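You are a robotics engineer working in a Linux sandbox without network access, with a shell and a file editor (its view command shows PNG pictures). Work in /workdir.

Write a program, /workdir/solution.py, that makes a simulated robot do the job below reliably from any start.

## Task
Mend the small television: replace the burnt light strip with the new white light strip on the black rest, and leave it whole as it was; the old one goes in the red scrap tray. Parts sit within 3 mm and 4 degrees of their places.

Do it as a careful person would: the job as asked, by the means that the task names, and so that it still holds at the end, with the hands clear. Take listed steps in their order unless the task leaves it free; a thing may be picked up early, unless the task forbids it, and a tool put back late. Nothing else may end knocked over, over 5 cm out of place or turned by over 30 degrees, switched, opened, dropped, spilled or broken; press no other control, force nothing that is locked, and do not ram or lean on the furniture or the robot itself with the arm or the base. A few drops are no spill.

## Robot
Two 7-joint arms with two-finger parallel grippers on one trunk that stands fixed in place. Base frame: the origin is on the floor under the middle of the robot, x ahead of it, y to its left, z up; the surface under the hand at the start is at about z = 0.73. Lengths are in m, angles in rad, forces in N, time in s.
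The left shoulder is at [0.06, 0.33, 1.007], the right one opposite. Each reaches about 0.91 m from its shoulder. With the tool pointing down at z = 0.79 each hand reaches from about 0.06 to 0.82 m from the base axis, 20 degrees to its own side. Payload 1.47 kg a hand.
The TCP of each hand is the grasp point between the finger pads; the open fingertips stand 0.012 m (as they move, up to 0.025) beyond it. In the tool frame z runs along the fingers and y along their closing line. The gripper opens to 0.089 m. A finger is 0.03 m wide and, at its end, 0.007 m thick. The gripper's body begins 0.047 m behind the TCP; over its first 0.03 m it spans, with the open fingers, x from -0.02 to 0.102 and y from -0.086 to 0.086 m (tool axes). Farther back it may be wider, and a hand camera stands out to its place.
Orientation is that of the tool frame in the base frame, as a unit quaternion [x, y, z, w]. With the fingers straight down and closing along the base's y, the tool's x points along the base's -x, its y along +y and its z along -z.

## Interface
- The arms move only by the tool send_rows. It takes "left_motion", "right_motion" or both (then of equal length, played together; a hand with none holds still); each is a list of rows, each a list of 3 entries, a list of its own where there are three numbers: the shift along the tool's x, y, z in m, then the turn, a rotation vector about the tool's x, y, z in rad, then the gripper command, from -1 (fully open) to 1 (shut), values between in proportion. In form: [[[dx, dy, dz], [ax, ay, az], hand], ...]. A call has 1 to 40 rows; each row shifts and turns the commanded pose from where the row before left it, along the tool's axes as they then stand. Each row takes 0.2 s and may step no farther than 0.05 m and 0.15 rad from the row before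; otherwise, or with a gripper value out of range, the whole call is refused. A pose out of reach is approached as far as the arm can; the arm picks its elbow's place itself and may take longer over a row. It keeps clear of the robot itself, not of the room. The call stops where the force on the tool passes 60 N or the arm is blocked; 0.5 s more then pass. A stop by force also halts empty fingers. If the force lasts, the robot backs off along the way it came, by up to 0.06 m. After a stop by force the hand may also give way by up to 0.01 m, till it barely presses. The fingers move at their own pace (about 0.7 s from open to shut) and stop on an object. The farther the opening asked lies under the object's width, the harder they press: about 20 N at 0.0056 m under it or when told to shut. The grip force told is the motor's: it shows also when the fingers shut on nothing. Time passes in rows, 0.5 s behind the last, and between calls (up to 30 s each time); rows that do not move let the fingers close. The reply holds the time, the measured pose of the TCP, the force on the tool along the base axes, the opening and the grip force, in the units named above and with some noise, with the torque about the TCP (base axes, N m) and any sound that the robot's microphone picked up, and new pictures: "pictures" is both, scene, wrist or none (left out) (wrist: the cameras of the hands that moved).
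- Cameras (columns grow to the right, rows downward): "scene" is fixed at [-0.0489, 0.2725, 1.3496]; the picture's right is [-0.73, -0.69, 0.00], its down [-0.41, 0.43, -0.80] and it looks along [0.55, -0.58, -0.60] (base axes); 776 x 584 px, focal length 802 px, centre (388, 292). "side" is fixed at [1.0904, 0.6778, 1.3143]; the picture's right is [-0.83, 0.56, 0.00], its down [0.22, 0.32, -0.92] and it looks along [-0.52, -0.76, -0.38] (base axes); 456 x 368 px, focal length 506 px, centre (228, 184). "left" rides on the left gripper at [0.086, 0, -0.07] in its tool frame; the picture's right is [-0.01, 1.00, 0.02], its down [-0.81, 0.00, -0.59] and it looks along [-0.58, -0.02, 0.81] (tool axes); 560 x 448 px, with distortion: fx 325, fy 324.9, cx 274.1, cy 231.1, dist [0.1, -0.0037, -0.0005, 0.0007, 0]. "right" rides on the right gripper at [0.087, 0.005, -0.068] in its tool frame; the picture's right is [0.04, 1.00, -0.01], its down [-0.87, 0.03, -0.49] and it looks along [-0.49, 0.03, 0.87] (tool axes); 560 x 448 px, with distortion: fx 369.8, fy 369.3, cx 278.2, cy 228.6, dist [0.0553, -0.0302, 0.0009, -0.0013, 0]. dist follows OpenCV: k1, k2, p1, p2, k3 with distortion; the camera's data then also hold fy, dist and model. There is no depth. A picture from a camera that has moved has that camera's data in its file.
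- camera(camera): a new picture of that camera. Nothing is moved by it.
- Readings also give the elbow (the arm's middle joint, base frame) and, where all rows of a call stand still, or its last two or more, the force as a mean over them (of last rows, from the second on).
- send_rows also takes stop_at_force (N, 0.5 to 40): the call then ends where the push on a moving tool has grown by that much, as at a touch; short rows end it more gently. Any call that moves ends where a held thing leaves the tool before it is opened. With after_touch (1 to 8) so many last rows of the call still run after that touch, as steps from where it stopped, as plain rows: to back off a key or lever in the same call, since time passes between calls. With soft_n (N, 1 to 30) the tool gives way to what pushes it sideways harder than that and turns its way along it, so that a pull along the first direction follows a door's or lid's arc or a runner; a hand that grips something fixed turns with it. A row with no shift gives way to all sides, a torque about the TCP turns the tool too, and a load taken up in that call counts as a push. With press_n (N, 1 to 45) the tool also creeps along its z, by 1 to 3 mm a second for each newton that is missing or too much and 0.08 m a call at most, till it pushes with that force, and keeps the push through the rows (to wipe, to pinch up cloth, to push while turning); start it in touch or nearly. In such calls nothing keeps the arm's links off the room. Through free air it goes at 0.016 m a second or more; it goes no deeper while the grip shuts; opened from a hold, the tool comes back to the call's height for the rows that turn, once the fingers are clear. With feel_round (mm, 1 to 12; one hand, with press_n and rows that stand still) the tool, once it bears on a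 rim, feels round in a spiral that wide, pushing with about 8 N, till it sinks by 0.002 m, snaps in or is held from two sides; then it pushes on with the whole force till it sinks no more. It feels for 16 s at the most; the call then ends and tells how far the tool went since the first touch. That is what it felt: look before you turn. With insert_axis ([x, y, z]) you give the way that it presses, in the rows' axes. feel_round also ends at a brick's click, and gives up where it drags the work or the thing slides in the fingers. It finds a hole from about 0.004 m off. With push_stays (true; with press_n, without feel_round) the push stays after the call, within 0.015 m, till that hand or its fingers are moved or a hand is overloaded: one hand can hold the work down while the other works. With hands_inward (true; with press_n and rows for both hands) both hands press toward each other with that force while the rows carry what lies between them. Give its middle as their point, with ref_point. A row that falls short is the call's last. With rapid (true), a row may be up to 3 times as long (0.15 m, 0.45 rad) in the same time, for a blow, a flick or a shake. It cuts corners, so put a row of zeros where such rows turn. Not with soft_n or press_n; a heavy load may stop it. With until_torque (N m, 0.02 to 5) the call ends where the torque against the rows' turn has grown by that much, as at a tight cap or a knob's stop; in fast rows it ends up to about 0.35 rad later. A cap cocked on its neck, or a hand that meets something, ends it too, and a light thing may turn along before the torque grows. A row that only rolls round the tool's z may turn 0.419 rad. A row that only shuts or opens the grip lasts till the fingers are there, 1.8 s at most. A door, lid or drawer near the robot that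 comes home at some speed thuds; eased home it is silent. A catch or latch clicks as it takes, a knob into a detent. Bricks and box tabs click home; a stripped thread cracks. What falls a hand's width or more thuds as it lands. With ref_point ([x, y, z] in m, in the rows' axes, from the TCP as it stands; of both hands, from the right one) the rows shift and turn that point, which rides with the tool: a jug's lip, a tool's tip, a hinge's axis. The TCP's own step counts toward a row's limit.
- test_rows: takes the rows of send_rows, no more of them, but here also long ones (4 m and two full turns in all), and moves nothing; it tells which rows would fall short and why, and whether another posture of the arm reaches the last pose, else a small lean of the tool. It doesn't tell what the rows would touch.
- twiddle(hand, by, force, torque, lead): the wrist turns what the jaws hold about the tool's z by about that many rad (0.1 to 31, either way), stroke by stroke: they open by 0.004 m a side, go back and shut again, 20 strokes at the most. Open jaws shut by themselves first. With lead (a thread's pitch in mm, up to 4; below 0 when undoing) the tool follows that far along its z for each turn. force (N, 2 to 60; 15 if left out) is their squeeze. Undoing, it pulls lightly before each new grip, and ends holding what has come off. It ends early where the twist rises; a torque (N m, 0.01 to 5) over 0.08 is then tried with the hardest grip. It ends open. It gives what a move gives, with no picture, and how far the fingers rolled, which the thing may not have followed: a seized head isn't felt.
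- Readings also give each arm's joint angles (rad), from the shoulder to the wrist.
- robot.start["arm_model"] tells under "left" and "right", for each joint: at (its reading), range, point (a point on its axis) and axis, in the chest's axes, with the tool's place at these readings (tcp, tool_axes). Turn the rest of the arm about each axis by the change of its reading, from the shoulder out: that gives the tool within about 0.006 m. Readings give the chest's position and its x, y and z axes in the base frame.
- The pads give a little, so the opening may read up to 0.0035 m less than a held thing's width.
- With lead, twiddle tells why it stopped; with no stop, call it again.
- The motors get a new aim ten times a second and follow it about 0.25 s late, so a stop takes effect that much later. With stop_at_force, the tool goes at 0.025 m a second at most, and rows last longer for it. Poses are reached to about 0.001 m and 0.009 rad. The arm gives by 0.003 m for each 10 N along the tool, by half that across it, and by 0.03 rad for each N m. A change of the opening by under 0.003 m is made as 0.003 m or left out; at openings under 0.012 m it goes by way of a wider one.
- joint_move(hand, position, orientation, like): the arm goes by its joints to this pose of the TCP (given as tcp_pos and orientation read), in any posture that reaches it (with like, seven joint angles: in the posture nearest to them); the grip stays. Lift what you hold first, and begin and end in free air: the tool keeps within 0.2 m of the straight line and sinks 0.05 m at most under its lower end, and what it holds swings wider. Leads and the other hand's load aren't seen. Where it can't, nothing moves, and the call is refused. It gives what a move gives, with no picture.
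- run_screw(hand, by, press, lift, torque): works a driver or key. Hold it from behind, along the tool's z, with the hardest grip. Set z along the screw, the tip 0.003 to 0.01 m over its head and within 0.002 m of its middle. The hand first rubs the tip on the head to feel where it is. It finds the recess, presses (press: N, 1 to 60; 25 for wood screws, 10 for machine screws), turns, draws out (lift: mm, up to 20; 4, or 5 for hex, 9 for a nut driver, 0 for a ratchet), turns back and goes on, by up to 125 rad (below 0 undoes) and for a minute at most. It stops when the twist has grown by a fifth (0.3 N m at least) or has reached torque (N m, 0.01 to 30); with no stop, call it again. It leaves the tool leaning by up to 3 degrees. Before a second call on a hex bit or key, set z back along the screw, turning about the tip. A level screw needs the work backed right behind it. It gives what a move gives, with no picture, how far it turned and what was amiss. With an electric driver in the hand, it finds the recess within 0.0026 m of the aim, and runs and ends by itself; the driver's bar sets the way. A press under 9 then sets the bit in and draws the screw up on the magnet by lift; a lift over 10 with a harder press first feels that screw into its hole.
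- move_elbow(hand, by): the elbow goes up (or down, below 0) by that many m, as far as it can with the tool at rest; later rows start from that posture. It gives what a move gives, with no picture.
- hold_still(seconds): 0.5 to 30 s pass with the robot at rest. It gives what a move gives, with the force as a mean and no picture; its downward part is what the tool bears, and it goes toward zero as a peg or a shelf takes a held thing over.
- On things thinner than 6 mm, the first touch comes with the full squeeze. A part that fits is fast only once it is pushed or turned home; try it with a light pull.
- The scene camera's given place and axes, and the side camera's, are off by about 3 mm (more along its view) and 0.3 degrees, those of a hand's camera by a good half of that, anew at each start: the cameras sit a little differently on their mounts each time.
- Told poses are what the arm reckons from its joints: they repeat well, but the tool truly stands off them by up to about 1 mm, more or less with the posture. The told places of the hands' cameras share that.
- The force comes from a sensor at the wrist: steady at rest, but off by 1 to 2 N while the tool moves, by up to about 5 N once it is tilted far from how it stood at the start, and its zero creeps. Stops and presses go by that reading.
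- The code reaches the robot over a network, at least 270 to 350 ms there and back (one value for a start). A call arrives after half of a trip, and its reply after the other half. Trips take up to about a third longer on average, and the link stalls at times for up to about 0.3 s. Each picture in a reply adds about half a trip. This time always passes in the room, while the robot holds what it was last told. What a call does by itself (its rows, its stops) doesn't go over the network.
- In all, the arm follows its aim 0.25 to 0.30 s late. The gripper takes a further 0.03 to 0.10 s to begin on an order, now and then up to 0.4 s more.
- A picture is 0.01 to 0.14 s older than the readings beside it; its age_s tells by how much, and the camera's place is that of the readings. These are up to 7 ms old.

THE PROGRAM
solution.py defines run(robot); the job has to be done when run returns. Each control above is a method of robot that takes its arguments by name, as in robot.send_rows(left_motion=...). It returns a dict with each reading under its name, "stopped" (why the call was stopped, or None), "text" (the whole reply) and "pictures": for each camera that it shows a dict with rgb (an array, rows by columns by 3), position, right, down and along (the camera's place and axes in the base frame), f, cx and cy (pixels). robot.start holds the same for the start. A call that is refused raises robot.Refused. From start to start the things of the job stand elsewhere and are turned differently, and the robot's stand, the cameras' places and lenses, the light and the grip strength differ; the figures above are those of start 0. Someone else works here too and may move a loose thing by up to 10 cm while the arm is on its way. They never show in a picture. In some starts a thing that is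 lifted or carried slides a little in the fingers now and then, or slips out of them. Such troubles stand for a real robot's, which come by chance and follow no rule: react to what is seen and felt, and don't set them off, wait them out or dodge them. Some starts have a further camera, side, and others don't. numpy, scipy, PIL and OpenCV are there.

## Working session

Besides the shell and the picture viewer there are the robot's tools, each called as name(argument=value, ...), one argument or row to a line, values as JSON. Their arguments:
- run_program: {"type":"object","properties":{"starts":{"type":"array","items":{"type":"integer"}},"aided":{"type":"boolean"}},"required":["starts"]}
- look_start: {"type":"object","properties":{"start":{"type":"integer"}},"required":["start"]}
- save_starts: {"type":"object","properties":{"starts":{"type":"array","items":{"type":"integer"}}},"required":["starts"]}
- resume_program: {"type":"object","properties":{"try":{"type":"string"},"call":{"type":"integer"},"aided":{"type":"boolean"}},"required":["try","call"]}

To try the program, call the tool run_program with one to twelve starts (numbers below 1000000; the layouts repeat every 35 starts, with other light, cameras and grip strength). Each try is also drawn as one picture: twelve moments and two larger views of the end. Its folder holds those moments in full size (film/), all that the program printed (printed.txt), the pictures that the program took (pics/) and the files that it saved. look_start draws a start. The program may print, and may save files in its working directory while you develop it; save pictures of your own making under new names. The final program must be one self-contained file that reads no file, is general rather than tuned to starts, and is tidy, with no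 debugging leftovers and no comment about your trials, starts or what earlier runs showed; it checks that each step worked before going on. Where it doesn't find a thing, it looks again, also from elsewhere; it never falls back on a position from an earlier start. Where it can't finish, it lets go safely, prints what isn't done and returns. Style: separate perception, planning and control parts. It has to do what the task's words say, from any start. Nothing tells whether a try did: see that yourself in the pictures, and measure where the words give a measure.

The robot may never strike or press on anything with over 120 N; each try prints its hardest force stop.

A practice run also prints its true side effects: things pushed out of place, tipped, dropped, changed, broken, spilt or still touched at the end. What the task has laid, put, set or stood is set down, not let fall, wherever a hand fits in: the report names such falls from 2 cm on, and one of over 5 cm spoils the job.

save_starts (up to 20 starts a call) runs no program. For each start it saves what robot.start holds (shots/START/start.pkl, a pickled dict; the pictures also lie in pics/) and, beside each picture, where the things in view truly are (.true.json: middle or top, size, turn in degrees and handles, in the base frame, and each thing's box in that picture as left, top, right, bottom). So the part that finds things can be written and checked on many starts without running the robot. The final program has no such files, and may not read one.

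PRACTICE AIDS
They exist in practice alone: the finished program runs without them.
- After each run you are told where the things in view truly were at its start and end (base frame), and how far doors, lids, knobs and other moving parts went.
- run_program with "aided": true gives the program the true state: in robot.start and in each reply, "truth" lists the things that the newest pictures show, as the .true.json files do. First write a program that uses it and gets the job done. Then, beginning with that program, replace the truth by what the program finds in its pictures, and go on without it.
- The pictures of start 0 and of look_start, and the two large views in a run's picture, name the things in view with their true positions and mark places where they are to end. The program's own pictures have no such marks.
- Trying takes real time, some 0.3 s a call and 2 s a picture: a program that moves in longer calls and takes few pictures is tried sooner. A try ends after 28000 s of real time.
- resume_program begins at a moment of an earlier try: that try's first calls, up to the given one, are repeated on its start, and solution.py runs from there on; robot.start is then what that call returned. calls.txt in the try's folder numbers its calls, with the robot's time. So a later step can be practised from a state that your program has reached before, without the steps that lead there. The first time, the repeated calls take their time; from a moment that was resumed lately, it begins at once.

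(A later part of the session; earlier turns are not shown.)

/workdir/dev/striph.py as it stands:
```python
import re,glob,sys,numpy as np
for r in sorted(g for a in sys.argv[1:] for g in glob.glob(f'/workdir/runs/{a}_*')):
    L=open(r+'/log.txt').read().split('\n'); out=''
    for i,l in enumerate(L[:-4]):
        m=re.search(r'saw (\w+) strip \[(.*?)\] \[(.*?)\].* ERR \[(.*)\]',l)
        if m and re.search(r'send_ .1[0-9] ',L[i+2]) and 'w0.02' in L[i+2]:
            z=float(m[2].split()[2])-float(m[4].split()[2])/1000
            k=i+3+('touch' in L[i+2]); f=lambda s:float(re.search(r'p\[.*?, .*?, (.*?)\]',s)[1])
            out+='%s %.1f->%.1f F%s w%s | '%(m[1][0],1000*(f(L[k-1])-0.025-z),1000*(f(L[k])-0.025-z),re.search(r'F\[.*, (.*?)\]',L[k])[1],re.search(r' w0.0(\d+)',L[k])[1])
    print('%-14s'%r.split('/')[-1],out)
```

View /tmp/m.png

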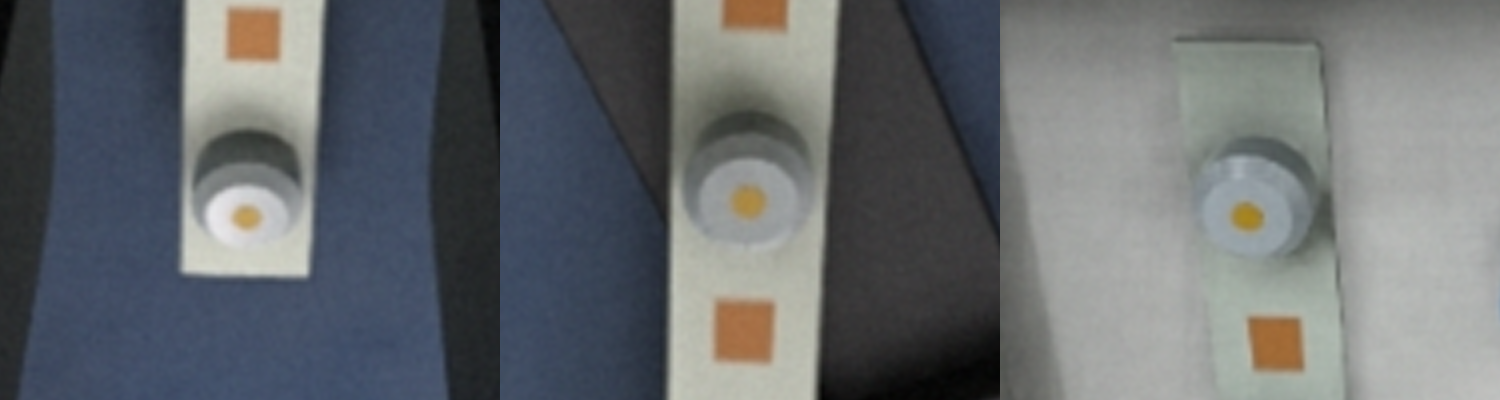

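```bash
cd /workdir && sed -i "s/and 'w0.02' in L\[i+2\]:/and 'w0.02' in L[i+2] and 'send_' in L[i+3] and 'send_' in L[i+1]:/" dev/striph.py; python dev/striph.py 039 040
```

```text
039_start11    b 1.9->1.7 F0.2 w149 | n 0.4->0.5 F-0.16 w149 | 
039_start12    b 2.6->2.8 F0.31 w159 | n 1.5->1.5 F0.39 w159 | 
039_start15    b 3.6->3.9 F0.13 w145 | 
039_start18    b 1.5->1.5 F0.43 w148 | n 1.3->1.3 F0.43 w148 | 
039_start19    b 3.9->4.0 F0.19 w152 | n 1.1->1.4 F0.28 w152 | 
039_start20    b -0.1->0.3 F0.26 w145 | n 0.2->0.4 F0.09 w145 | 
039_start21    b 2.2->2.5 F0.41 w144 | n 1.7->1.5 F0.38 w144 | 
039_start22    b -0.4->-0.2 F0.37 w143 | n 0.9->0.9 F1.0 w143 | 
039_start23    b 0.1->0.5 F0.19 w160 | n 1.1->1.4 F0.2 w160 | 
039_start24    b 4.3->4.7 F-0.07 w145 | n 0.6->0.8 F-0.03 w145 | 
039_start25    b 0.0->0.6 F0.08 w155 | n -0.6->-0.1 F1.42 w155 | 
039_start26    b 3.3->3.5 F-0.37 w144 | n 1.8->1.8 F0.13 w144 | 
040_start15    b 3.4->3.6 F0.28 w145 | n 1.9->2.3 F0.54 w145 | 
040_start18    b 1.1->1.2 F0.3 w148 | n 1.4->1.5 F0.16 w148 | 
040_start25    b 2.8->2.9 F0.4 w155 | n 1.2->1.0 F0.29 w155 | 
040_start27    b 0.6->0.8 F-0.34 w147 | n 0.7->0.9 F-0.06 w147 | 
040_start28    b 0.5->0.5 F-0.21 w141 | n 1.2->1.3 F-0.17 w141 | 
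040_start29    
040_start30    b 1.6->2.0 F-0.11 w151 | n 1.5->1.5 F-0.01 w151 | 
040_start31    b 2.2->2.2 F0.17 w141 | n 2.3->4.7 F3.09 w000 | n 3.5->6.0 F2.64 w000 | n 4.2->5.7 F3.08 w000 | n 3.2->3.4 F0.4 w000 | n 2.5->5.1 F3.05 w000 | 
040_start32    b 1.7->1.8 F0.31 w148 | n 2.3->2.2 F0.25 w148 | 
040_start33    b 2.6->2.5 F0.84 w150 | n 3.2->3.0 F0.44 w150 | 
040_start34    n 0.5->0.6 F0.11 w155 | 
040_start4321  b 2.2->2.1 F-0.03 w151 | n 1.8->1.8 F0.0 w151 | 
```

```bash
cd /workdir && wc -l src/*.py && ls dev runs 2>/dev/null | head -100; ls
```

```text
   141 src/10_geometry.py
   235 src/20_view.py
   241 src/30_parts.py
   219 src/35_finding.py
   462 src/40_planning.py
   119 src/50_control.py
   371 src/60_skills.py
   265 src/70_job.py
  2053 total
dev:
all.sh
ba.py
casebench.py
env.py
fingers.py
kin0.py
lib0.py
mk.py
mont.py
ortho.py
park.py
plan.py
pop_head.py
pop_head2.py
pop_head3.py
pop_head4.py
r.sh
rel.py
shots.py
striph.py
sub.py
t.py
tail.py
x.py

runs:
003_start0
004_start0
005_start0
006_start0
007_start0
008_start0
009_start0
010_start0
011_start0
012_start0
014_start0
015_start0
016_start0
017_start0
017_start35
018_start0
018_start105
018_start35
018_start70
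019_start0
019_start105
019_start35
019_start70
020_start35
020_start70
021_start35
021_start70
022_start35
022_start70
023_start0
024_start35
024_start70
025_start35
025_start70
026_start140
026_start175
026_start35
026_start70
027_start140
027_start210
027_start35
027_start70
028_start5
028_start7
029_start7
030_start7
031_start0
031_start3
032_start0
033_start1
033_start2
033_start3
033_start4
034_start1
034_start5
034_start6
034_start7
035_start1
035_start6
035_start8
035_start9
036_start1
037_start10
037_start11
037_start12
037_start13
037_start14
037_start15
037_start16
037_start17
037_start5
037_start6
037_start8
build.py
dev
pics
runs
shots
solution.py
src
start0
summ.py
```

```bash
cd /workdir && cat src/10_geometry.py src/20_view.py
```

```text
import contextlib
import functools
import itertools
from dataclasses import dataclass

import cv2
import numpy as np
from scipy import fft
from scipy.spatial import ConvexHull
from scipy.spatial.distance import cdist
from scipy.spatial.transform import Rotation

# =============================================================================
# Geometry: poses are 4 x 4 matrices, lengths are in m
# =============================================================================

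X, Y, Z = np.eye(3)
HANDS = ("left", "right")
SIDE = {"left": 1.0, "right": -1.0}
OTHER = {"left": "right", "right": "left"}
FULL_OPENING = 0.0889
FINGER_HALF_WIDTH = 0.015


def pose_of(rotation, position):
    pose = np.eye(4)
    pose[:3, :3], pose[:3, 3] = rotation, position
    return pose


def shift(x=0.0, y=0.0, z=0.0):
    return pose_of(np.eye(3), (x, y, z))


def turn(axis, angle=1.0):
    return pose_of(cv2.Rodrigues(np.asarray(axis, float) * angle)[0], (0, 0, 0))


def turn_about(point, axis, angle):
    return shift(*point) @ turn(axis, angle) @ shift(*-point)


def inverse(pose):
    return pose_of(pose[:3, :3].T, -pose[:3, :3].T @ pose[:3, 3])


def apply(pose, points):
    return np.asarray(points) @ pose[:3, :3].T + pose[:3, 3]


def rotation_vector(rotation):
    return Rotation.from_matrix(rotation[:3, :3]).as_rotvec()


def yaw_of(pose):
    return np.arctan2(-pose[0, 1], pose[1, 1])


def tilt_of(pose):
    return np.arccos(np.clip(pose[2, 2], -1, 1))


def level(position, yaw):
    return shift(*position) @ turn(Z, yaw)


def unit(vectors):
    return vectors / np.maximum(np.linalg.norm(vectors, axis=-1, keepdims=True), 1e-12)


def difference(pose, other):
    """Distance and angle between two poses."""
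    return (np.linalg.norm(pose[:3, 3] - other[:3, 3]),
            np.linalg.norm(rotation_vector(inverse(pose) @ other)))


def facing(pose, like):
    """Of the two alike-looking poses of a symmetric part, the one turned most like `like`."""
    return pose if pose[:3, 1] @ like[:3, 1] >= 0 else pose @ turn(Z, np.pi)


def raised(pose, height):
    return shift(z=height) @ pose


def between(pose, other, share):
    turned = pose @ turn(rotation_vector(inverse(pose) @ other), share)
    return pose_of(turned[:3, :3], (1 - share) * pose[:3, 3] + share * other[:3, 3])


def steps_between(pose, other, count):
    return [between(pose, other, share) for share in np.linspace(0, 1, count + 1)]


def box_corners(xs, ys, zs):
    return np.array(list(itertools.product(xs, ys, zs)), float)


def box_surface(box, spacing):
    """Points all over the faces of an (xs, ys, zs) box."""
    points = box_corners(*(np.linspace(low, high, int((high - low) / spacing) + 2) for low, high in box))
    return points[np.isclose(points[:, :, None], np.array(box)).any((1, 2))]


def grown(box, margin):
    return np.array(box) + (-margin, margin)


def tip_length(opening):
    """How far the fingertips stand beyond the TCP; they swing on 55 mm links."""
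    return np.sqrt(0.055 ** 2 - (opening / 2 - 0.009) ** 2) - 0.030


def hand_boxes(opening):
    """A hand's shape in the tool frame as (xs, ys, zs) boxes: six for the fingers, then camera and body."""
    pad, tip, half = opening / 2, tip_length(opening), FINGER_HALF_WIDTH
    fingers = [((-half, half), sorted((side * pad, side * (pad + thickness))), zs) for side in (1, -1)
               for thickness, zs in ((0.007, (tip - 0.018, tip)), (0.015, (tip - 0.04, tip - 0.018)),
                                     (0.042, (-0.077, tip - 0.04)))]
    return fingers + [((0.055, 0.115), (-0.028, 0.028), (-0.11, -0.05)), ((0.04, 0.1), (-0.02, 0.02), (-0.17, -0.11)),
                      ((-0.06, 0.04), (-0.065, 0.065), (-0.18, -0.077)), ((-0.02, 0.02), (-0.05, 0.05), (-0.077, -0.047))]


@functools.lru_cache
def hand_points(opening, spacing):
    return np.vstack([box_surface(box, spacing) for box in hand_boxes(opening)])


def finger_balls(opening):
    """Rows of x, y, z and radius that cover the fingers, in the tool frame."""
    return np.insert(np.vstack([box_surface(box, 0.015) for box in hand_boxes(opening)[:6]]), 3, 0.007, axis=1)


def downward(yaw, lean=0.0):
    """A tool that points down, leaning about its closing line; a positive lean lifts the camera's side."""
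    return turn(Z, yaw) @ turn(Y, np.pi + lean)


class Trouble(Exception):
    """A step can't be done, or it didn't work."""


# =============================================================================
# Perception
# =============================================================================

class View:
    """One picture with its camera; a hand's picture also knows the tool's pose and opening."""

    def __init__(self, picture, tool=None, opening=None, mount_error=np.eye(4)):
        self.rgb = np.asarray(picture["rgb"], np.float32)
        self.tool, self.opening = tool, opening
        axes = np.column_stack([picture[key] for key in ("right", "down", "along")])
        self.camera = pose_of(Rotation.from_matrix(axes).as_matrix(), picture["position"])
        self.focal = np.array([picture["f"], picture.get("fy", picture["f"])], float)
        self.centre = np.array([picture["cx"], picture["cy"]], float) - 0.5
        self.distortion = np.array(picture.get("dist", np.zeros(5)), float)
        self.open_area = np.zeros(self.rgb.shape[:2], np.uint8)
        self.open_area[4:-4, 4:-4] = 1
        self._channels = {}
        if tool is not None:
            self.camera = tool @ mount_error @ inverse(tool) @ self.camera
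            for box in hand_boxes(opening)[:6]:
                self.hide(apply(tool, box_corners(*grown(box, 0.001))))

    @property
    def eye(self):
        return self.camera[:3, 3]

    def project(self, points, camera=None):
        """Pixels of points; those well outside the field of view land far off the picture."""
        local = apply(inverse(self.camera if camera is None else camera), points)
        depth = np.maximum(local[..., 2], 1e-3)
        x, y = np.clip(local[..., 0] / depth, -5, 5), np.clip(local[..., 1] / depth, -5, 5)
        k1, k2, p1, p2, k3 = self.distortion
        r2 = np.minimum(x * x + y * y, 1.7)
        radial = 1 + r2 * (k1 + r2 * (k2 + r2 * k3))
        bent = np.stack([x * radial + 2 * p1 * x * y + p2 * (r2 + 2 * x * x),
                         y * radial + 2 * p2 * x * y + p1 * (r2 + 2 * y * y)], -1)
        return bent * self.focal + self.centre

    def on_plane(self, pixel, height):
        """The point at this height that a pixel shows."""
        bent = ((np.asarray(pixel, float) - self.centre) / self.focal).reshape(1, 1, 2)
        straight = cv2.undistortPoints(bent, np.eye(3), self.distortion).ravel()
        ray = self.camera[:3, :3] @ np.append(straight, 1.0)
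        return self.eye + ray * (height - self.eye[2]) / ray[2]

    def hide(self, corners):
        """Leave out of all measurements what a convex body covers."""
        hull = cv2.convexHull(np.rint(self.project(corners)).astype(np.int32))
        cv2.fillConvexPoly(self.open_area, hull, 0)

    def hide_balls(self, balls):
        depths = apply(inverse(self.camera), balls[:, :3])[:, 2]
        for pixel, radius, depth in zip(self.project(balls[:, :3]), balls[:, 3], depths):
            if depth > radius:
                cv2.circle(self.open_area, np.rint(pixel).astype(int).tolist(), int(self.focal[0] * radius / depth), 0, -1)

    def frames(self, points, camera=None, border=12):
        """Whether all the points lie inside the picture."""
        pixels = self.project(points, camera)
        return bool(np.all((pixels > border) & (pixels < np.array(self.open_area.shape[::-1]) - border)))

    def shows(self, pixels):
        rows, columns = self.open_area.shape
        return self.open_area[np.clip(np.rint(pixels[..., 1]), 0, rows - 1).astype(int),
                              np.clip(np.rint(pixels[..., 0]), 0, columns - 1).astype(int)] > 0

    def channel(self, weights):
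        """A mix of the logarithms of red, green and blue, so that the exposure drops out of its steps."""
        if weights not in self._channels:
            self._channels[weights] = np.log(self.rgb + 20) @ np.float32(weights)
        return self._channels[weights]


def sample(image, pixels):
    flat = pixels.reshape(len(pixels), -1, 2).astype(np.float32)
    values = cv2.remap(image, flat, None, cv2.INTER_LINEAR, borderMode=cv2.BORDER_REPLICATE)
    return values.reshape(pixels.shape[:-1] + image.shape[2:])


BRIGHTNESS, REDNESS, BLUENESS = (0.3, 0.4, 0.3), (1.0, -1.0, 0.0), (-1.0, 0.0, 1.0)
CRIMSON = (1.0, -2.0, 1.0)    # tells red from the brown of wood


@dataclass
class Edges:
    """Points on a part's edges, with the edge's direction and the side on which the channel is higher."""
    points: np.ndarray
    tangents: np.ndarray
    uphill: np.ndarray

    def __add__(self, other):
        return Edges(*(np.vstack(pair) for pair in zip(vars(self).values(), vars(other).values())))

    def __getitem__(self, chosen):
        return Edges(self.points[chosen], self.tangents[chosen], self.uphill[chosen])

    def moved(self, pose):
        return Edges(apply(pose, self.points), self.tangents @ pose[:3, :3].T, self.uphill @ pose[:3, :3].T)


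NO_EDGES = Edges(*np.zeros((3, 0, 3)))


def circle(middle, radius, count=10):
    """A level circle round a dark spot."""
    angles = np.arange(count) * 2 * np.pi / count
    outward = np.column_stack([np.cos(angles), np.sin(angles), np.zeros(count)])
    return Edges(middle + radius * outward, np.cross(Z, outward), outward)


def line(start, end, uphill, spacing):
    start, end = np.array(start, float), np.array(end, float)
    count = max(2, round(np.linalg.norm(end - start) / spacing))
    points = np.linspace(start, end, count + 2)[1:-1]
    return Edges(points, np.tile(unit(end - start), (count, 1)), np.tile(uphill, (count, 1)).astype(float))


@dataclass
class Matches:
    """Where one view shows a model's edge points, and which of them it could have shown."""
    view: View
    edges: Edges
    pixels: np.ndarray
    normals: np.ndarray
    expected: Edges


def match_edges(view, edges, pose, weights, reach, least_step=0.02):
    """Look across each edge, `reach` pixels to either side, for a step of the right sign."""
    placed = edges.moved(pose)
    pixels = view.project(placed.points)
    along = unit(view.project(placed.points + 1e-3 * placed.tangents) - pixels)
    normals = along[:, ::-1] * (1, -1)
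    normals *= np.sign(np.sum(normals * (view.project(placed.points + 1e-3 * placed.uphill) - pixels), 1))[:, None]
    seen = view.shows(pixels) & view.shows(pixels + reach * normals) & view.shows(pixels - reach * normals)
    edges, pixels, along, normals = edges[seen], pixels[seen], along[seen], normals[seen]
    if not seen.any():
        return Matches(view, edges, pixels, normals, edges)
    offsets = np.arange(-reach - 1.5, reach + 1.6, 0.5)
    grid = (pixels[:, None, None] + offsets[None, :, None, None] * normals[:, None, None]
            + np.arange(-2, 3)[None, None, :, None] * along[:, None, None])
    colours = sample(view.rgb, grid).mean(2)
    ahead, behind, offsets = colours[:, 4:], colours[:, :-4], offsets[2:-2]
    steps = np.log((ahead + 20) / (behind + 20)) @ weights
    is_peak = (steps[:, 1:-1] >= steps[:, :-2]) & (steps[:, 1:-1] >= steps[:, 2:])
    merit = np.sqrt(np.maximum(steps[:, 1:-1], 0)) * is_peak * np.exp(-0.5 * (offsets[1:-1] / reach) ** 2)
    index, best = np.arange(len(pixels)), merit.argmax(1) + 1
    # The step's middle is taken in plain intensities: logarithms would draw it to the dark side.
    mix = weights / (ahead[index, best] + behind[index, best] + 40)
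    slopes = np.einsum("nkc,nc->nk", ahead - behind, mix) * (np.abs(offsets - offsets[best, None]) <= 1.5)
    slopes = np.maximum(slopes - 0.5 * slopes.max(1, keepdims=True), 1e-9)
    found = pixels + normals * (slopes @ offsets / slopes.sum(1))[:, None]
    good = (merit.max(1) > 0) & (steps[index, best] > least_step)
    return Matches(view, edges[good], found[good], normals[good], edges)


def robust_solve(residuals, freedom, prior, tolerance):
    """Gauss-Newton on pixel residuals, with each unknown held near `prior` by its `freedom`."""
    values = np.zeros(len(freedom))
    start = residuals(values)
    jacobian = np.column_stack([(residuals(1e-5 * axis) - start) / 1e-5 for axis in np.eye(len(freedom))])
    stiffness = 1 / np.maximum(freedom, 1e-7) ** 2
    errors = start
    for width in tolerance * np.array([3, 2, 1.5, 1, 1, 1]):
        weighted = jacobian.T / (1 + (errors / width) ** 2) ** 2
        values = np.linalg.solve(weighted @ jacobian + np.diag(stiffness), stiffness * prior - weighted @ start)
        errors = start + jacobian @ values
    return values, errors


def nudge(values):
    """A small shift, turn and growth as one matrix."""
    return shift(*values[:3]) @ turn(values[3:6]) @ np.diag([1 + values[6]] * 3 + [1])


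def pixel_errors(matches, pose):
    return np.concatenate([np.sum((m.view.project(apply(pose, m.edges.points)) - m.pixels) * m.normals, 1)
                           for m in matches])


def finger_outline():
    """The outline of the open fingertips as the hand's own camera sees it, in the tool frame."""
    pad, tip, back, front = FULL_OPENING / 2, 0.0106, -0.0152, 0.0144
    edges = NO_EDGES
    for side in (1, -1):
        inner, outer = side * pad, side * (pad + 0.0071)
        edges += line((-0.011, inner, tip), (0.011, inner, tip), -side * Y, 0.0015)
        edges += line((back, inner, tip - 0.005), (back, inner, tip - 0.022), -side * Y, 0.0015)
        edges += line((front, inner + side * 0.002, tip), (front, outer - side * 0.0006, tip), Z, 0.0007)
        edges += line((0.015, outer, tip - 0.004), (0.015, outer, tip - 0.014), side * Y, 0.0015)
    return edges


def measure_mount_error(pictures, tools):
    """How a hand's camera sits off its told place, from where it sees its own open fingers."""
    views = [View(picture) for picture in pictures]
    for view, tool in zip(views, tools):
        view.camera = inverse(tool) @ view.camera
    best, best_share = np.eye(4), 0.0
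    for depth in (0.0, -0.005, 0.005):
        pose = shift(-0.6 * depth, 0, 0.8 * depth)
        for reach in (14, 8, 4, 2):
            matches = [match_edges(view, finger_outline(), pose, BRIGHTNESS, reach, 0.1) for view in views]
            step, errors = robust_solve(lambda values: pixel_errors(matches, pose @ shift(*values)),
                                        np.full(3, 0.01), np.zeros(3), reach / 3)
            pose = pose @ shift(*step)
        share = np.sum(np.abs(errors) < 0.7) / max(1, sum(len(m.expected.points) for m in matches))
        if share > best_share:
            best, best_share = inverse(pose), share
    return best, best_share


class TopView:
    """A level grid on which pictures are laid out as if seen from straight above."""

    def __init__(self, middle, radius, cell):
        self.cell = cell
        self.xs, self.ys = (middle[i] + np.arange(-radius, radius, cell) for i in (0, 1))

    def pixels(self, view, plane):
        """Pixels of the grid's points; `plane` is the pose of the grid."""
        xs, ys = np.meshgrid(self.xs, self.ys, indexing="ij")
        return view.project(apply(plane, np.stack([xs, ys, np.zeros_like(xs)], -1)))

    def inset(self, area):
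        """How far inside an area each cell lies."""
        return cv2.distanceTransform(np.uint8(area), cv2.DIST_L2, 3) * self.cell

    def cells(self, points):
        index = np.rint((np.asarray(points)[..., :2] - (self.xs[0], self.ys[0])) / self.cell).astype(int)
        index = np.clip(index, 0, (len(self.xs) - 1, len(self.ys) - 1))
        return index[..., 0], index[..., 1]
```

```bash
cd /workdir && cat src/30_parts.py src/35_finding.py
```

```text
# --- What the parts look like. Sizes are nominal; one measured factor scales them all. ---

def rectangle(half, uphill_inward, spacing, middle=(0, 0, 0)):
    """The four sides of a level rectangle, each with its outward direction."""
    for across, along in ((X, Y), (Y, X)):
        for outward in (across, -across):
            mid, reach = middle + outward * np.append(half, 0), along * np.append(half, 0)
            yield line(mid - reach, mid + reach, -outward if uphill_inward else outward, spacing), outward


def wall_angle(edges, wall_normal, depth, eye):
    """Under what angle an eye sees the wall below each edge point; negative where it is hidden."""
    sight = eye - edges.points
    return depth * (sight @ wall_normal) / np.sum(sight ** 2, 1)


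def typical(views, points, weights, quantile=0.5):
    """A channel's typical value over those points that the views show; NaN if they show none."""
    values = []
    for view in views:
        pixels = view.project(points)
        values.extend(sample(view.channel(weights), pixels)[view.shows(pixels)])
    return np.quantile(values, quantile) if values else np.nan


class Part:
    """A part's long axis is its y; `pose` is where it was last known to be."""
    channel = BRIGHTNESS
    search_cell = 0.0025
    least_support = 40
    edge_tolerance = 0.0003
    pose = None

    def __init__(self, name, scale, half, heights):
        self.name, self.scale = name, scale
        self.half = scale * np.array(half)
        self.bottom, self.top = scale * np.array(heights)

    def edges(self, eye=None):
        """The edges to be seen from `eye`, which is given in the part's frame."""
        raise NotImplementedError

    def plausible(self, views, pose):
        """Whether the colours at this pose are the part's."""
        return True

    def box(self):
        return (-self.half[0], self.half[0]), (-self.half[1], self.half[1]), (self.bottom, self.top)

    def blocks(self):
        """The boxes that a hand has to stay out of."""
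        return [self.box()]

    def covers(self, points, margin=0.0):
        """Whether points lie within the part's outline, as seen from above."""
        return bool(np.all(np.abs(apply(inverse(self.pose), points)[..., :2]) < self.half + margin))

    def corners(self, pose=None, margin=0.0):
        xs, ys, zs = self.box()
        return apply(self.pose if pose is None else pose, box_corners(*grown((xs, ys), margin), zs))


class Hollow(Part):
    """A floor with a rim round it; the origin is in the middle, level with the rim's top."""

    def __init__(self, name, scale, half, height, rim, depth):
        super().__init__(name, scale, half, (-height, 0.0))
        self.rim, self.depth = scale * rim, scale * depth

    def blocks(self):
        (xs, ys, zs), (x, y) = self.box(), self.half - self.rim
        return [(xs, ys, (zs[0], -self.depth)), ((xs[0], -x), ys, zs), ((x, xs[1]), ys, zs),
                (xs, (ys[0], -y), zs), (xs, (y, ys[1]), zs)]


class Panel(Hollow):
    """A sheet in a bright frame; when it is home, its top lies `seat_height` above the case's rim."""

    def __init__(self, name, scale, half, height, rim, depth, side_height, seat_height, dark):
        super().__init__(name, scale, half, height, rim, depth)
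        self.side_height, self.seat_height, self.dark = scale * side_height, scale * seat_height, dark
        self.grip_width = self.rim

    def edges(self, eye=None):
        found = NO_EDGES
        for half, sign, depth in ((self.half, 1, self.side_height), (self.half - self.rim, -1, self.depth)):
            for side, outward in rectangle(half, sign > 0, 0.005):
                if eye is not None:    # a wall seen as a sliver would blur the edge above it
                    angle = wall_angle(side, sign * outward, depth, eye)
                    side = side[(angle < 0.001) | (angle > 0.012)]
                found += side
        return found

    def plausible(self, views, pose):
        ring = sum((side for side, _ in rectangle(self.half - self.rim / 2, True, 0.02)), NO_EDGES).points
        rim = typical(views, apply(pose, ring), BRIGHTNESS)
        sheet = typical(views, apply(pose, np.vstack([0.3 * ring, 0.6 * ring])), BRIGHTNESS, 0.3)    # lamps mirror in glass
        return np.isnan(rim - sheet) or (rim - sheet > 0.35) == self.dark


def screen_part(scale):
    return Panel("screen", scale, (0.0837, 0.1327), height=0.029, rim=0.0137, depth=0.009,
                 side_height=0.029, seat_height=0.023, dark=True)


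def diffuser_part(scale):
    return Panel("diffuser", scale, (0.080, 0.129), height=0.017, rim=0.009, depth=0.010,
                 side_height=0.012, seat_height=0.012, dark=False)


class Strip(Part):
    """A light strip; the origin is in the middle of the board's upper face."""
    search_cell = 0.0015
    least_support = 22
    PADS = (-0.066, -0.022, 0.022, 0.066)
    LENSES = (-0.09, 0.0, 0.09)

    def __init__(self, scale, burnt):
        super().__init__("burnt strip" if burnt else "new strip", scale, (0.009, 0.110), (-0.002, 0.0077))
        self.burnt, self.grip_width = burnt, scale * 0.015
        self.outline_shows = not burnt    # the white board's does, until it is over the case's white floor

    def blocks(self):
        (xs, ys, _), lens = self.box(), np.array([-0.5, 0.5]) * self.grip_width
        return [(xs, ys, (self.bottom, 0.0))] + [(lens, lens + y * self.scale, (0.0, self.top)) for y in self.LENSES]

    def pads(self):
        size, spots = self.scale * np.array([0.00355, 0.00448]), self.scale * np.array(self.PADS)
        return sum((side for y in spots for side, _ in rectangle(size, False, 0.0025, y * Y)), NO_EDGES)

    def edges(self, eye=None):
        found, lenses = self.pads(), self.scale * np.array(self.LENSES)
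        if not self.burnt:
            found = sum((circle(y * Y + self.top * Z, 0.00195 * self.scale) for y in lenses), found)
        elif eye is None:    # the soot round the lenses is good enough for a search
            found = sum((circle(y * Y, 0.0085 * self.scale) for y in lenses), found)
        if self.outline_shows:
            outline = sum((side for side, _ in rectangle(self.half, True, 0.004)), NO_EDGES)
            found += outline[np.abs(outline.points[:, 1:2] - lenses).min(1) > 0.012]
        return found

    def shade(self, views, pose, channel, xs=(-0.0065, 0.0065), ys=PADS, z=0.0):
        """A channel's value at these spots; by default that of the bare board."""
        return typical(views, apply(pose, self.scale * box_corners(xs, ys, (z,))), channel)

    def plausible(self, views, pose):
        shade = functools.partial(self.shade, views, pose)
        pads_are_copper = shade(REDNESS, (0,)) > shade(REDNESS) + 0.05
        if not self.burnt:
            return pads_are_copper
        spots = [shade(BRIGHTNESS, (-0.0025, 0.0025), (y,), 0.003 * (y in self.LENSES)) for y in self.PADS + self.LENSES]
        darker = shade(BRIGHTNESS, (0,), (-0.055, -0.034, 0.034, 0.055)) - np.array(spots)
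        return not pads_are_copper and shade(BLUENESS) < -0.2 and np.sum(darker > 0.15) >= 3 + 2 * np.sum(darker <= 0.15)


class Post(Part):
    """A support post, a cylinder with a pointed top; the origin is in the middle of its foot."""
    channel = BLUENESS
    least_support = 16

    def __init__(self, scale):
        super().__init__("post", scale, (0.007, 0.007), (0.0, 0.0184))
        self.grip_width = scale * 0.014
        rings = ((0.007, 0.0), (0.007, 0.013), (0.001, 0.0184))
        self.skin = scale * np.vstack([circle(height * Z, radius, 36).points for radius, height in rings])

    def edges(self, eye=None):
        middle = self.skin.mean(0)
        sight, *across = np.linalg.svd([middle - eye])[2]
        rays = self.skin - eye
        flat = 1000 * (rays @ np.transpose(across)) / (rays @ sight)[:, None]
        corners = self.skin[cv2.convexHull(flat.astype(np.float32), returnPoints=False).ravel()]
        following = np.roll(corners, 1, 0)
        points = (corners + following) / 2
        return Edges(points, unit(following - corners), unit(middle - points))


class Case(Hollow):
    """The open case, with a seat for a strip on either side (-1, 1) and a pin at either end of each."""
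    search_cell = 0.002
    least_support = 20
    edge_tolerance = 0.0011    # the strips have play on their pins

    def __init__(self, scale):
        super().__init__("case", scale, (0.080, 0.129), height=0.038, rim=0.004, depth=0.026)
        self.strip = Strip(scale, burnt=False)
        self.filled_seats = (-1, 1)
        self.pin_height = scale * 0.007    # above a seated strip

    def seat(self, side):
        return shift(side * 0.038 * self.scale, 0, -self.strip.bottom - self.depth)

    def pin(self, side, end):
        """Where a post's foot is when the post is home."""
        return self.seat(side) @ shift(y=end * 0.045 * self.scale)

    def lane(self, end):
        """Where a loose post can stand between the strips."""
        return shift(0, end * 0.08 * self.scale, -self.depth)

    def holds_strip_at(self, pose):
        """Whether a strip at this pose would lie along one of those that the case holds."""
        across = apply(inverse(self.pose) @ pose, (0.05 * Y, -0.05 * Y))[:, 0]
        return self.covers(pose[:3, 3]) and any(np.allclose(across, self.seat(side)[0, 3], atol=0.01)
                                                for side in self.filled_seats)

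    def edges(self, eye=None):
        found = sum((self.strip.pads().moved(self.seat(side)) for side in self.filled_seats), NO_EDGES)
        for side, outward in rectangle(self.half - self.rim, True, 0.008):
            if eye is not None and (outward[1] or wall_angle(side, -outward, 1.0, eye)[0] > 0):
                side = side.moved(shift(z=-0.002 * self.scale))    # the short walls and the white lining end lower
            found += side
        return found

    def plausible(self, views, pose):
        return not self.filled_seats or any(self.strip.plausible(views, pose @ self.seat(side))
                                            for side in self.filled_seats)


class Tray(Hollow):
    channel = REDNESS
    least_support = 25
    edge_tolerance = 0.0013    # its rim is round

    def __init__(self, scale):
        super().__init__("scrap tray", scale, (0.035, 0.130), height=0.022, rim=0.003, depth=0.018)

    def edges(self, eye=None):
        found = NO_EDGES
        for side, outward in rectangle(self.half, True, 0.006):
            if eye is not None:
                wall_shows = wall_angle(side, outward, 1.0, eye)[0] > 0
                side = side.moved(shift(z=self.bottom + 0.0015 if wall_shows else -0.0015))
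            found += side
        return found

    def plausible(self, views, pose):
        floor = box_corners((-0.02, 0.02), np.linspace(-0.1, 0.1, 6), (-self.depth / 2,))
        return all(typical(views, apply(pose, floor), channel) > 0.15 for channel in (REDNESS, CRIMSON))


# --- Finding a part: a coarse search over a plane, then a fit of its edges in the pictures. ---

# What a fit may change: shifts along and turns about the part's axes, and its size.
LEVEL_AT_HEIGHT = np.array([1, 1, 0, 0, 0, 8, 0])
LEVEL = np.array([1, 1, 1, 0, 0, 8, 0])
ANY_POSE = np.array([1, 1, 1, 8, 8, 8, 0])
ANY_SIZE = np.array([0, 0, 0, 0, 0, 0, 8])


@dataclass
class Sighting:
    pose: np.ndarray
    growth: float    # size relative to the model
    support: int     # edge points that the pictures confirm
    share: float     # ... as a share of those in view, along or across the part, whichever is less
    whole: bool      # whether edges both along and across the part were in view


def fit(part, views, guess, freedom, slack=0.005):
    """Refine a pose that is at most about `slack` off."""
    pose, total = guess, np.zeros(7)
    for fraction in (1, 0.7, 0.45, 0.25, 0.1, 0):
        matches, reaches = [], []
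        for view in views:
            pixels_per_metre = view.focal[0] / np.linalg.norm(view.eye - pose[:3, 3])
            reaches.append(np.clip(round(fraction * slack * pixels_per_metre), 3, 30))
            edges = part.edges(apply(np.linalg.inv(pose), view.eye))
            matches.append(match_edges(view, edges, pose, part.channel, reaches[-1]))
        if sum(len(m.pixels) for m in matches) < 10:
            return Sighting(guess, 1.0, 0, 0.0, False)
        step, errors = robust_solve(lambda values: pixel_errors(matches, pose @ nudge(values)),
                                    freedom * slack / 2, -total, max(reaches) / 2.5)
        pose, total = pose @ nudge(step), total + step
    confirmed = sum((m.edges for m in matches), NO_EDGES)[np.abs(errors) < max(1.2, part.edge_tolerance * pixels_per_metre)]
    found, expected = (np.bincount(np.abs(edges.tangents[:, 1]) > 0.5, minlength=2)
                       for edges in (confirmed, sum((m.expected for m in matches), NO_EDGES)))
    growth, in_view = np.linalg.norm(pose[:3, 0]), expected >= 5
    return Sighting(pose_of(pose[:3, :3] / growth, pose[:3, 3]), growth, found.sum(),
                    np.min(found[in_view] / expected[in_view], initial=1.0), in_view.all())


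def slope_field(part, views, grid, plane):
    """Directions in which the part's channel rises on a plane, as complex numbers of at most unit size."""
    field, count = 0j, 0.0
    for view in views:
        pixels = grid.pixels(view, plane)
        image = cv2.GaussianBlur(sample(view.channel(part.channel), pixels), (0, 0), 0.9)
        seen = cv2.erode(view.shows(pixels).astype(np.uint8), np.ones((5, 5)))
        along_x, along_y = np.gradient(image)
        slope = along_x + 1j * along_y
        field, count = field + seen * slope / (np.abs(slope) + 0.04), count + seen
    return (field / np.sqrt(np.maximum(count, 1))).astype(np.complex64)


def search(part, views, plane, radius, yaw_range=np.pi / 2, count=3):
    """The likeliest poses, with scores, within `radius` of a plane's origin and `yaw_range` of its axes."""
    grid = TopView((0, 0), radius + np.linalg.norm(part.half) + 0.005, part.search_cell)
    size = (fft.next_fast_len(len(grid.xs)),) * 2
    spectrum = fft.fft2(slope_field(part, views, grid, plane), size)
    near = np.hypot(grid.xs[:, None], grid.ys) <= radius
    edges, peaks = part.edges(), []
    for yaw in np.arange(-yaw_range, yaw_range, np.radians(1.5)):
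        turned, pattern = edges.moved(turn(Z, yaw)), np.zeros(size, np.complex64)
        cells = np.rint(turned.points[:, :2] / grid.cell).astype(int)
        np.add.at(pattern, tuple(cells.T), turned.uphill[:, 0] + 1j * turned.uphill[:, 1])
        scores = fft.ifft2(spectrum * np.conj(fft.fft2(pattern))).real[:len(near), :len(near)] * near
        i, j = np.unravel_index(scores.argmax(), scores.shape)
        peaks.append((scores[i, j] / len(cells), plane @ level((grid.xs[i], grid.ys[j], 0), yaw)))
    distinct = []
    for score, pose in sorted(peaks, key=lambda peak: -peak[0]):
        gaps = [difference(pose, other) for _, other in distinct]
        if len(distinct) < count and all(distance > 0.008 or angle > 0.1 for distance, angle in gaps):
            distinct.append((score, pose))
    return distinct


def best_sighting(part, views, guesses, freedom, slack=0.005, least_share=0.6, partly=False):
    """The best supported fit that looks like the part, or None. With `partly`, its ends may be out of view."""
    def merit(sighting):
        return sighting.support * sighting.share * (sighting.whole or partly)

    sightings = [fit(part, views, guess, freedom, slack) for guess in guesses]
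    if sightings and max(sightings, key=merit).share < 0.85:    # a fit may have caught on a neighbouring edge
        guess = guesses[np.argmax([merit(sighting) for sighting in sightings])]
        sightings += [fit(part, views, guess @ shift(*0.7 * slack * way), freedom, 0.55 * slack) for way in (0 * X, X, -X, Y, -Y)]
    return max((s for s in sightings if merit(s) and s.share >= least_share and s.support >= part.least_support
                and part.plausible(views, s.pose)), key=merit, default=None)


def spot_screen(view, plane, radius):
    """The screen as it would be if it lay in `plane`, whatever its size; None if the view doesn't show it."""
    peaks = []
    for scale in (0.88, 0.92, 0.96, 1.0, 1.04, 1.08, 1.12):
        part = screen_part(scale)
        part.search_cell = 0.005
        peaks += [(score, pose, part) for score, pose in search(part, [view], plane, radius, count=1)]
    _, guess, part = max(peaks, key=lambda peak: peak[0])
    sighting = best_sighting(part, [view], [guess], LEVEL_AT_HEIGHT + ANY_SIZE, 0.008)
    if sighting:
        sighting.growth *= part.scale
    return sighting


def measure_screen(views, near):
    """The screen's pose and size, from where the lines of sight of two views to its middle meet."""
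    sightings = [spot_screen(view, near, 0.15) for view in views]
    if not all(sightings):
        return None
    rays = [s.pose[:3, 3] - view.eye for s, view in zip(sightings, views)]
    stretch = np.linalg.lstsq(np.column_stack([rays[0], -rays[1]]), views[1].eye - views[0].eye, rcond=None)[0][0]
    scale = sightings[0].growth * stretch
    guess = pose_of(sightings[0].pose[:3, :3], views[0].eye + stretch * rays[0])
    sighting = best_sighting(screen_part(scale), views, [guess], LEVEL + ANY_SIZE)
    if sighting:
        sighting.growth *= scale
    return sighting


def blue_spots(view, case, height):
    """Where, at this height, the blue things inside the case would stand."""
    floor = apply(case.pose, box_corners(*grown(case.box()[:2], -0.006), (-case.depth, -0.008)))
    inside = np.zeros_like(view.open_area)
    cv2.fillConvexPoly(inside, cv2.convexHull(np.rint(view.project(floor)).astype(np.int32)), 1)
    inside = (inside & view.open_area) > 0
    if not inside.any():
        return []
    blueness = cv2.blur(view.channel(BLUENESS), (3, 3))
    blue = inside & (blueness > np.median(blueness[inside]) + 0.2)
    _, _, stats, middles = cv2.connectedComponentsWithStats(blue.astype(np.uint8))
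    return [view.on_plane(middle, height) for middle, stat in zip(middles[1:], stats[1:]) if stat[-1] > 80]


class Bench:
    """What is known of the work place: the table's height, the bare parts of its mat, and the parts."""

    def __init__(self, screen_pose, scale):
        self.screen, self.diffuser, self.case = screen_part(scale), diffuser_part(scale), Case(scale)
        self.old_strip, self.new_strip, self.tray = Strip(scale, True), Strip(scale, False), Tray(scale)
        self.posts = {(side, end): Post(scale) for side in (-1, 1) for end in (-1, 1)}
        self.screen.pose = screen_pose
        self.case.pose = raised(screen_pose, -self.screen.seat_height)
        self.in_set = [self.case, self.screen]    # the parts that move when the case moves
        self.table = self.case.pose[2, 3] + self.case.bottom
        self.grid = TopView(screen_pose[:2, 3], 0.7, 0.005)
        self.bare_mat = self.bare = None

    def placed_parts(self):
        parts = self.screen, self.diffuser, self.case, self.old_strip, self.new_strip, self.tray, *self.posts.values()
        return [part for part in parts if part.pose is not None]

    def note(self, part, pose):
        """Record where a part was seen. The case, or a panel on it, also tells where the rest of the set is."""
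        if part in self.in_set and isinstance(part, Hollow):
            change = self.on_table(part, pose) @ inverse(self.on_table(part, part.pose))
            for other in self.in_set:
                other.pose = change @ other.pose
        part.pose = pose

    def put_in_set(self, part, place):
        part.pose = self.case.pose @ place
        if part not in self.in_set:
            self.in_set.append(part)

    def take_from_set(self, part):
        if part in self.in_set:
            self.in_set.remove(part)

    def on_table(self, part, pose):
        return level((*pose[:2, 3], self.table - part.bottom), yaw_of(pose))

    def fallen(self, part):
        """Where a part that has left the fingers is likely to lie."""
        if part in self.in_set:
            return part.pose
        floors = [self.table]
        for other in (self.case, self.screen, self.diffuser, self.tray):
            if other is not part and other.pose is not None and other.covers(part.pose[:3, 3]):
                floors.append(other.pose[2, 3] - (0.0 if isinstance(part, Panel) else other.depth))
        return level((*part.pose[:2, 3], min(part.pose[2, 3], max(floors) - part.bottom)), yaw_of(part.pose))

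    def guesses(self, part, views, near, radius):
        """Rough poses of what looks like the part, within a radius and at the heights where it may lie."""
        if isinstance(part, Post):
            floor = self.case.pose[2, 3] - self.case.depth
            others = [post.pose[:2, 3] for post in self.posts.values() if post is not part]
            return [level((*spot[:2], floor), yaw_of(near)) for spot in blue_spots(views[0], self.case, floor + part.top / 2)
                    if cdist([spot[:2]], others).min() > 0.01]
        heights = [near[2, 3]]
        if part not in self.in_set and part is not self.tray:
            lying = self.table - part.bottom
            heights += [height for height in (lying + 0.005, lying + 0.03) if abs(height - near[2, 3]) > 0.01]
        return [pose for height in heights
                for _, pose in search(part, views, level((*near[:2, 3], height), yaw_of(near)), radius)
                if not (part is self.new_strip and self.case.holds_strip_at(pose))]

    def map_mat(self, views):
        """Mark where the views show the blue mat that lies round the set, and the bare wood just beside it."""
        places = np.stack(np.meshgrid(self.grid.xs, self.grid.ys, [0.0], indexing="ij"), -1)[:, :, 0]
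        from_set = (np.abs(apply(inverse(self.case.pose), places)[..., :2]) - self.case.half).max(-1)
        labels = cv2.connectedComponents(self.same_colour(views, (from_set > 0.02) & (from_set < 0.2), blue=True))[1]
        self.bare_mat = np.isin(labels, labels[(from_set < 0.15) & (labels > 0)])
        from_mat = self.grid.inset(~self.bare_mat)
        wood = self.same_colour(views, (from_mat > 0.04) & (from_mat < 0.11), blue=False) & (from_mat < 0.07)
        self.bare = cv2.morphologyEx(wood | self.bare_mat, cv2.MORPH_CLOSE, np.ones((3, 3)))

    def same_colour(self, views, region, blue):
        """The cells that some view shows in the usual bluish, or else reddish, colour of a region."""
        alike = np.zeros(region.shape, np.uint8)
        for view in views:
            pixels = self.grid.pixels(view, shift(z=self.table))
            colours = np.log(sample(cv2.blur(view.rgb, (3, 3)), pixels) + 6)
            hue, lightness, seen = colours[..., :0:-1] - colours[..., :1], colours.mean(-1), view.shows(pixels)
            samples = seen & region & (hue[..., 0] > 0.15 if blue else hue[..., 0] < -0.25)
            if samples.sum() > 200:
                usual = np.median(hue[samples], 0)
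                seen &= lightness > np.median(lightness[samples]) - 0.55
                alike |= seen & (np.linalg.norm(hue - usual, axis=-1) < 0.05 + (0.3 if blue else 0.2) * abs(usual[0]))
        return cv2.morphologyEx(cv2.morphologyEx(alike, cv2.MORPH_CLOSE, np.ones((2, 2))), cv2.MORPH_OPEN, np.ones((5, 5)))
```

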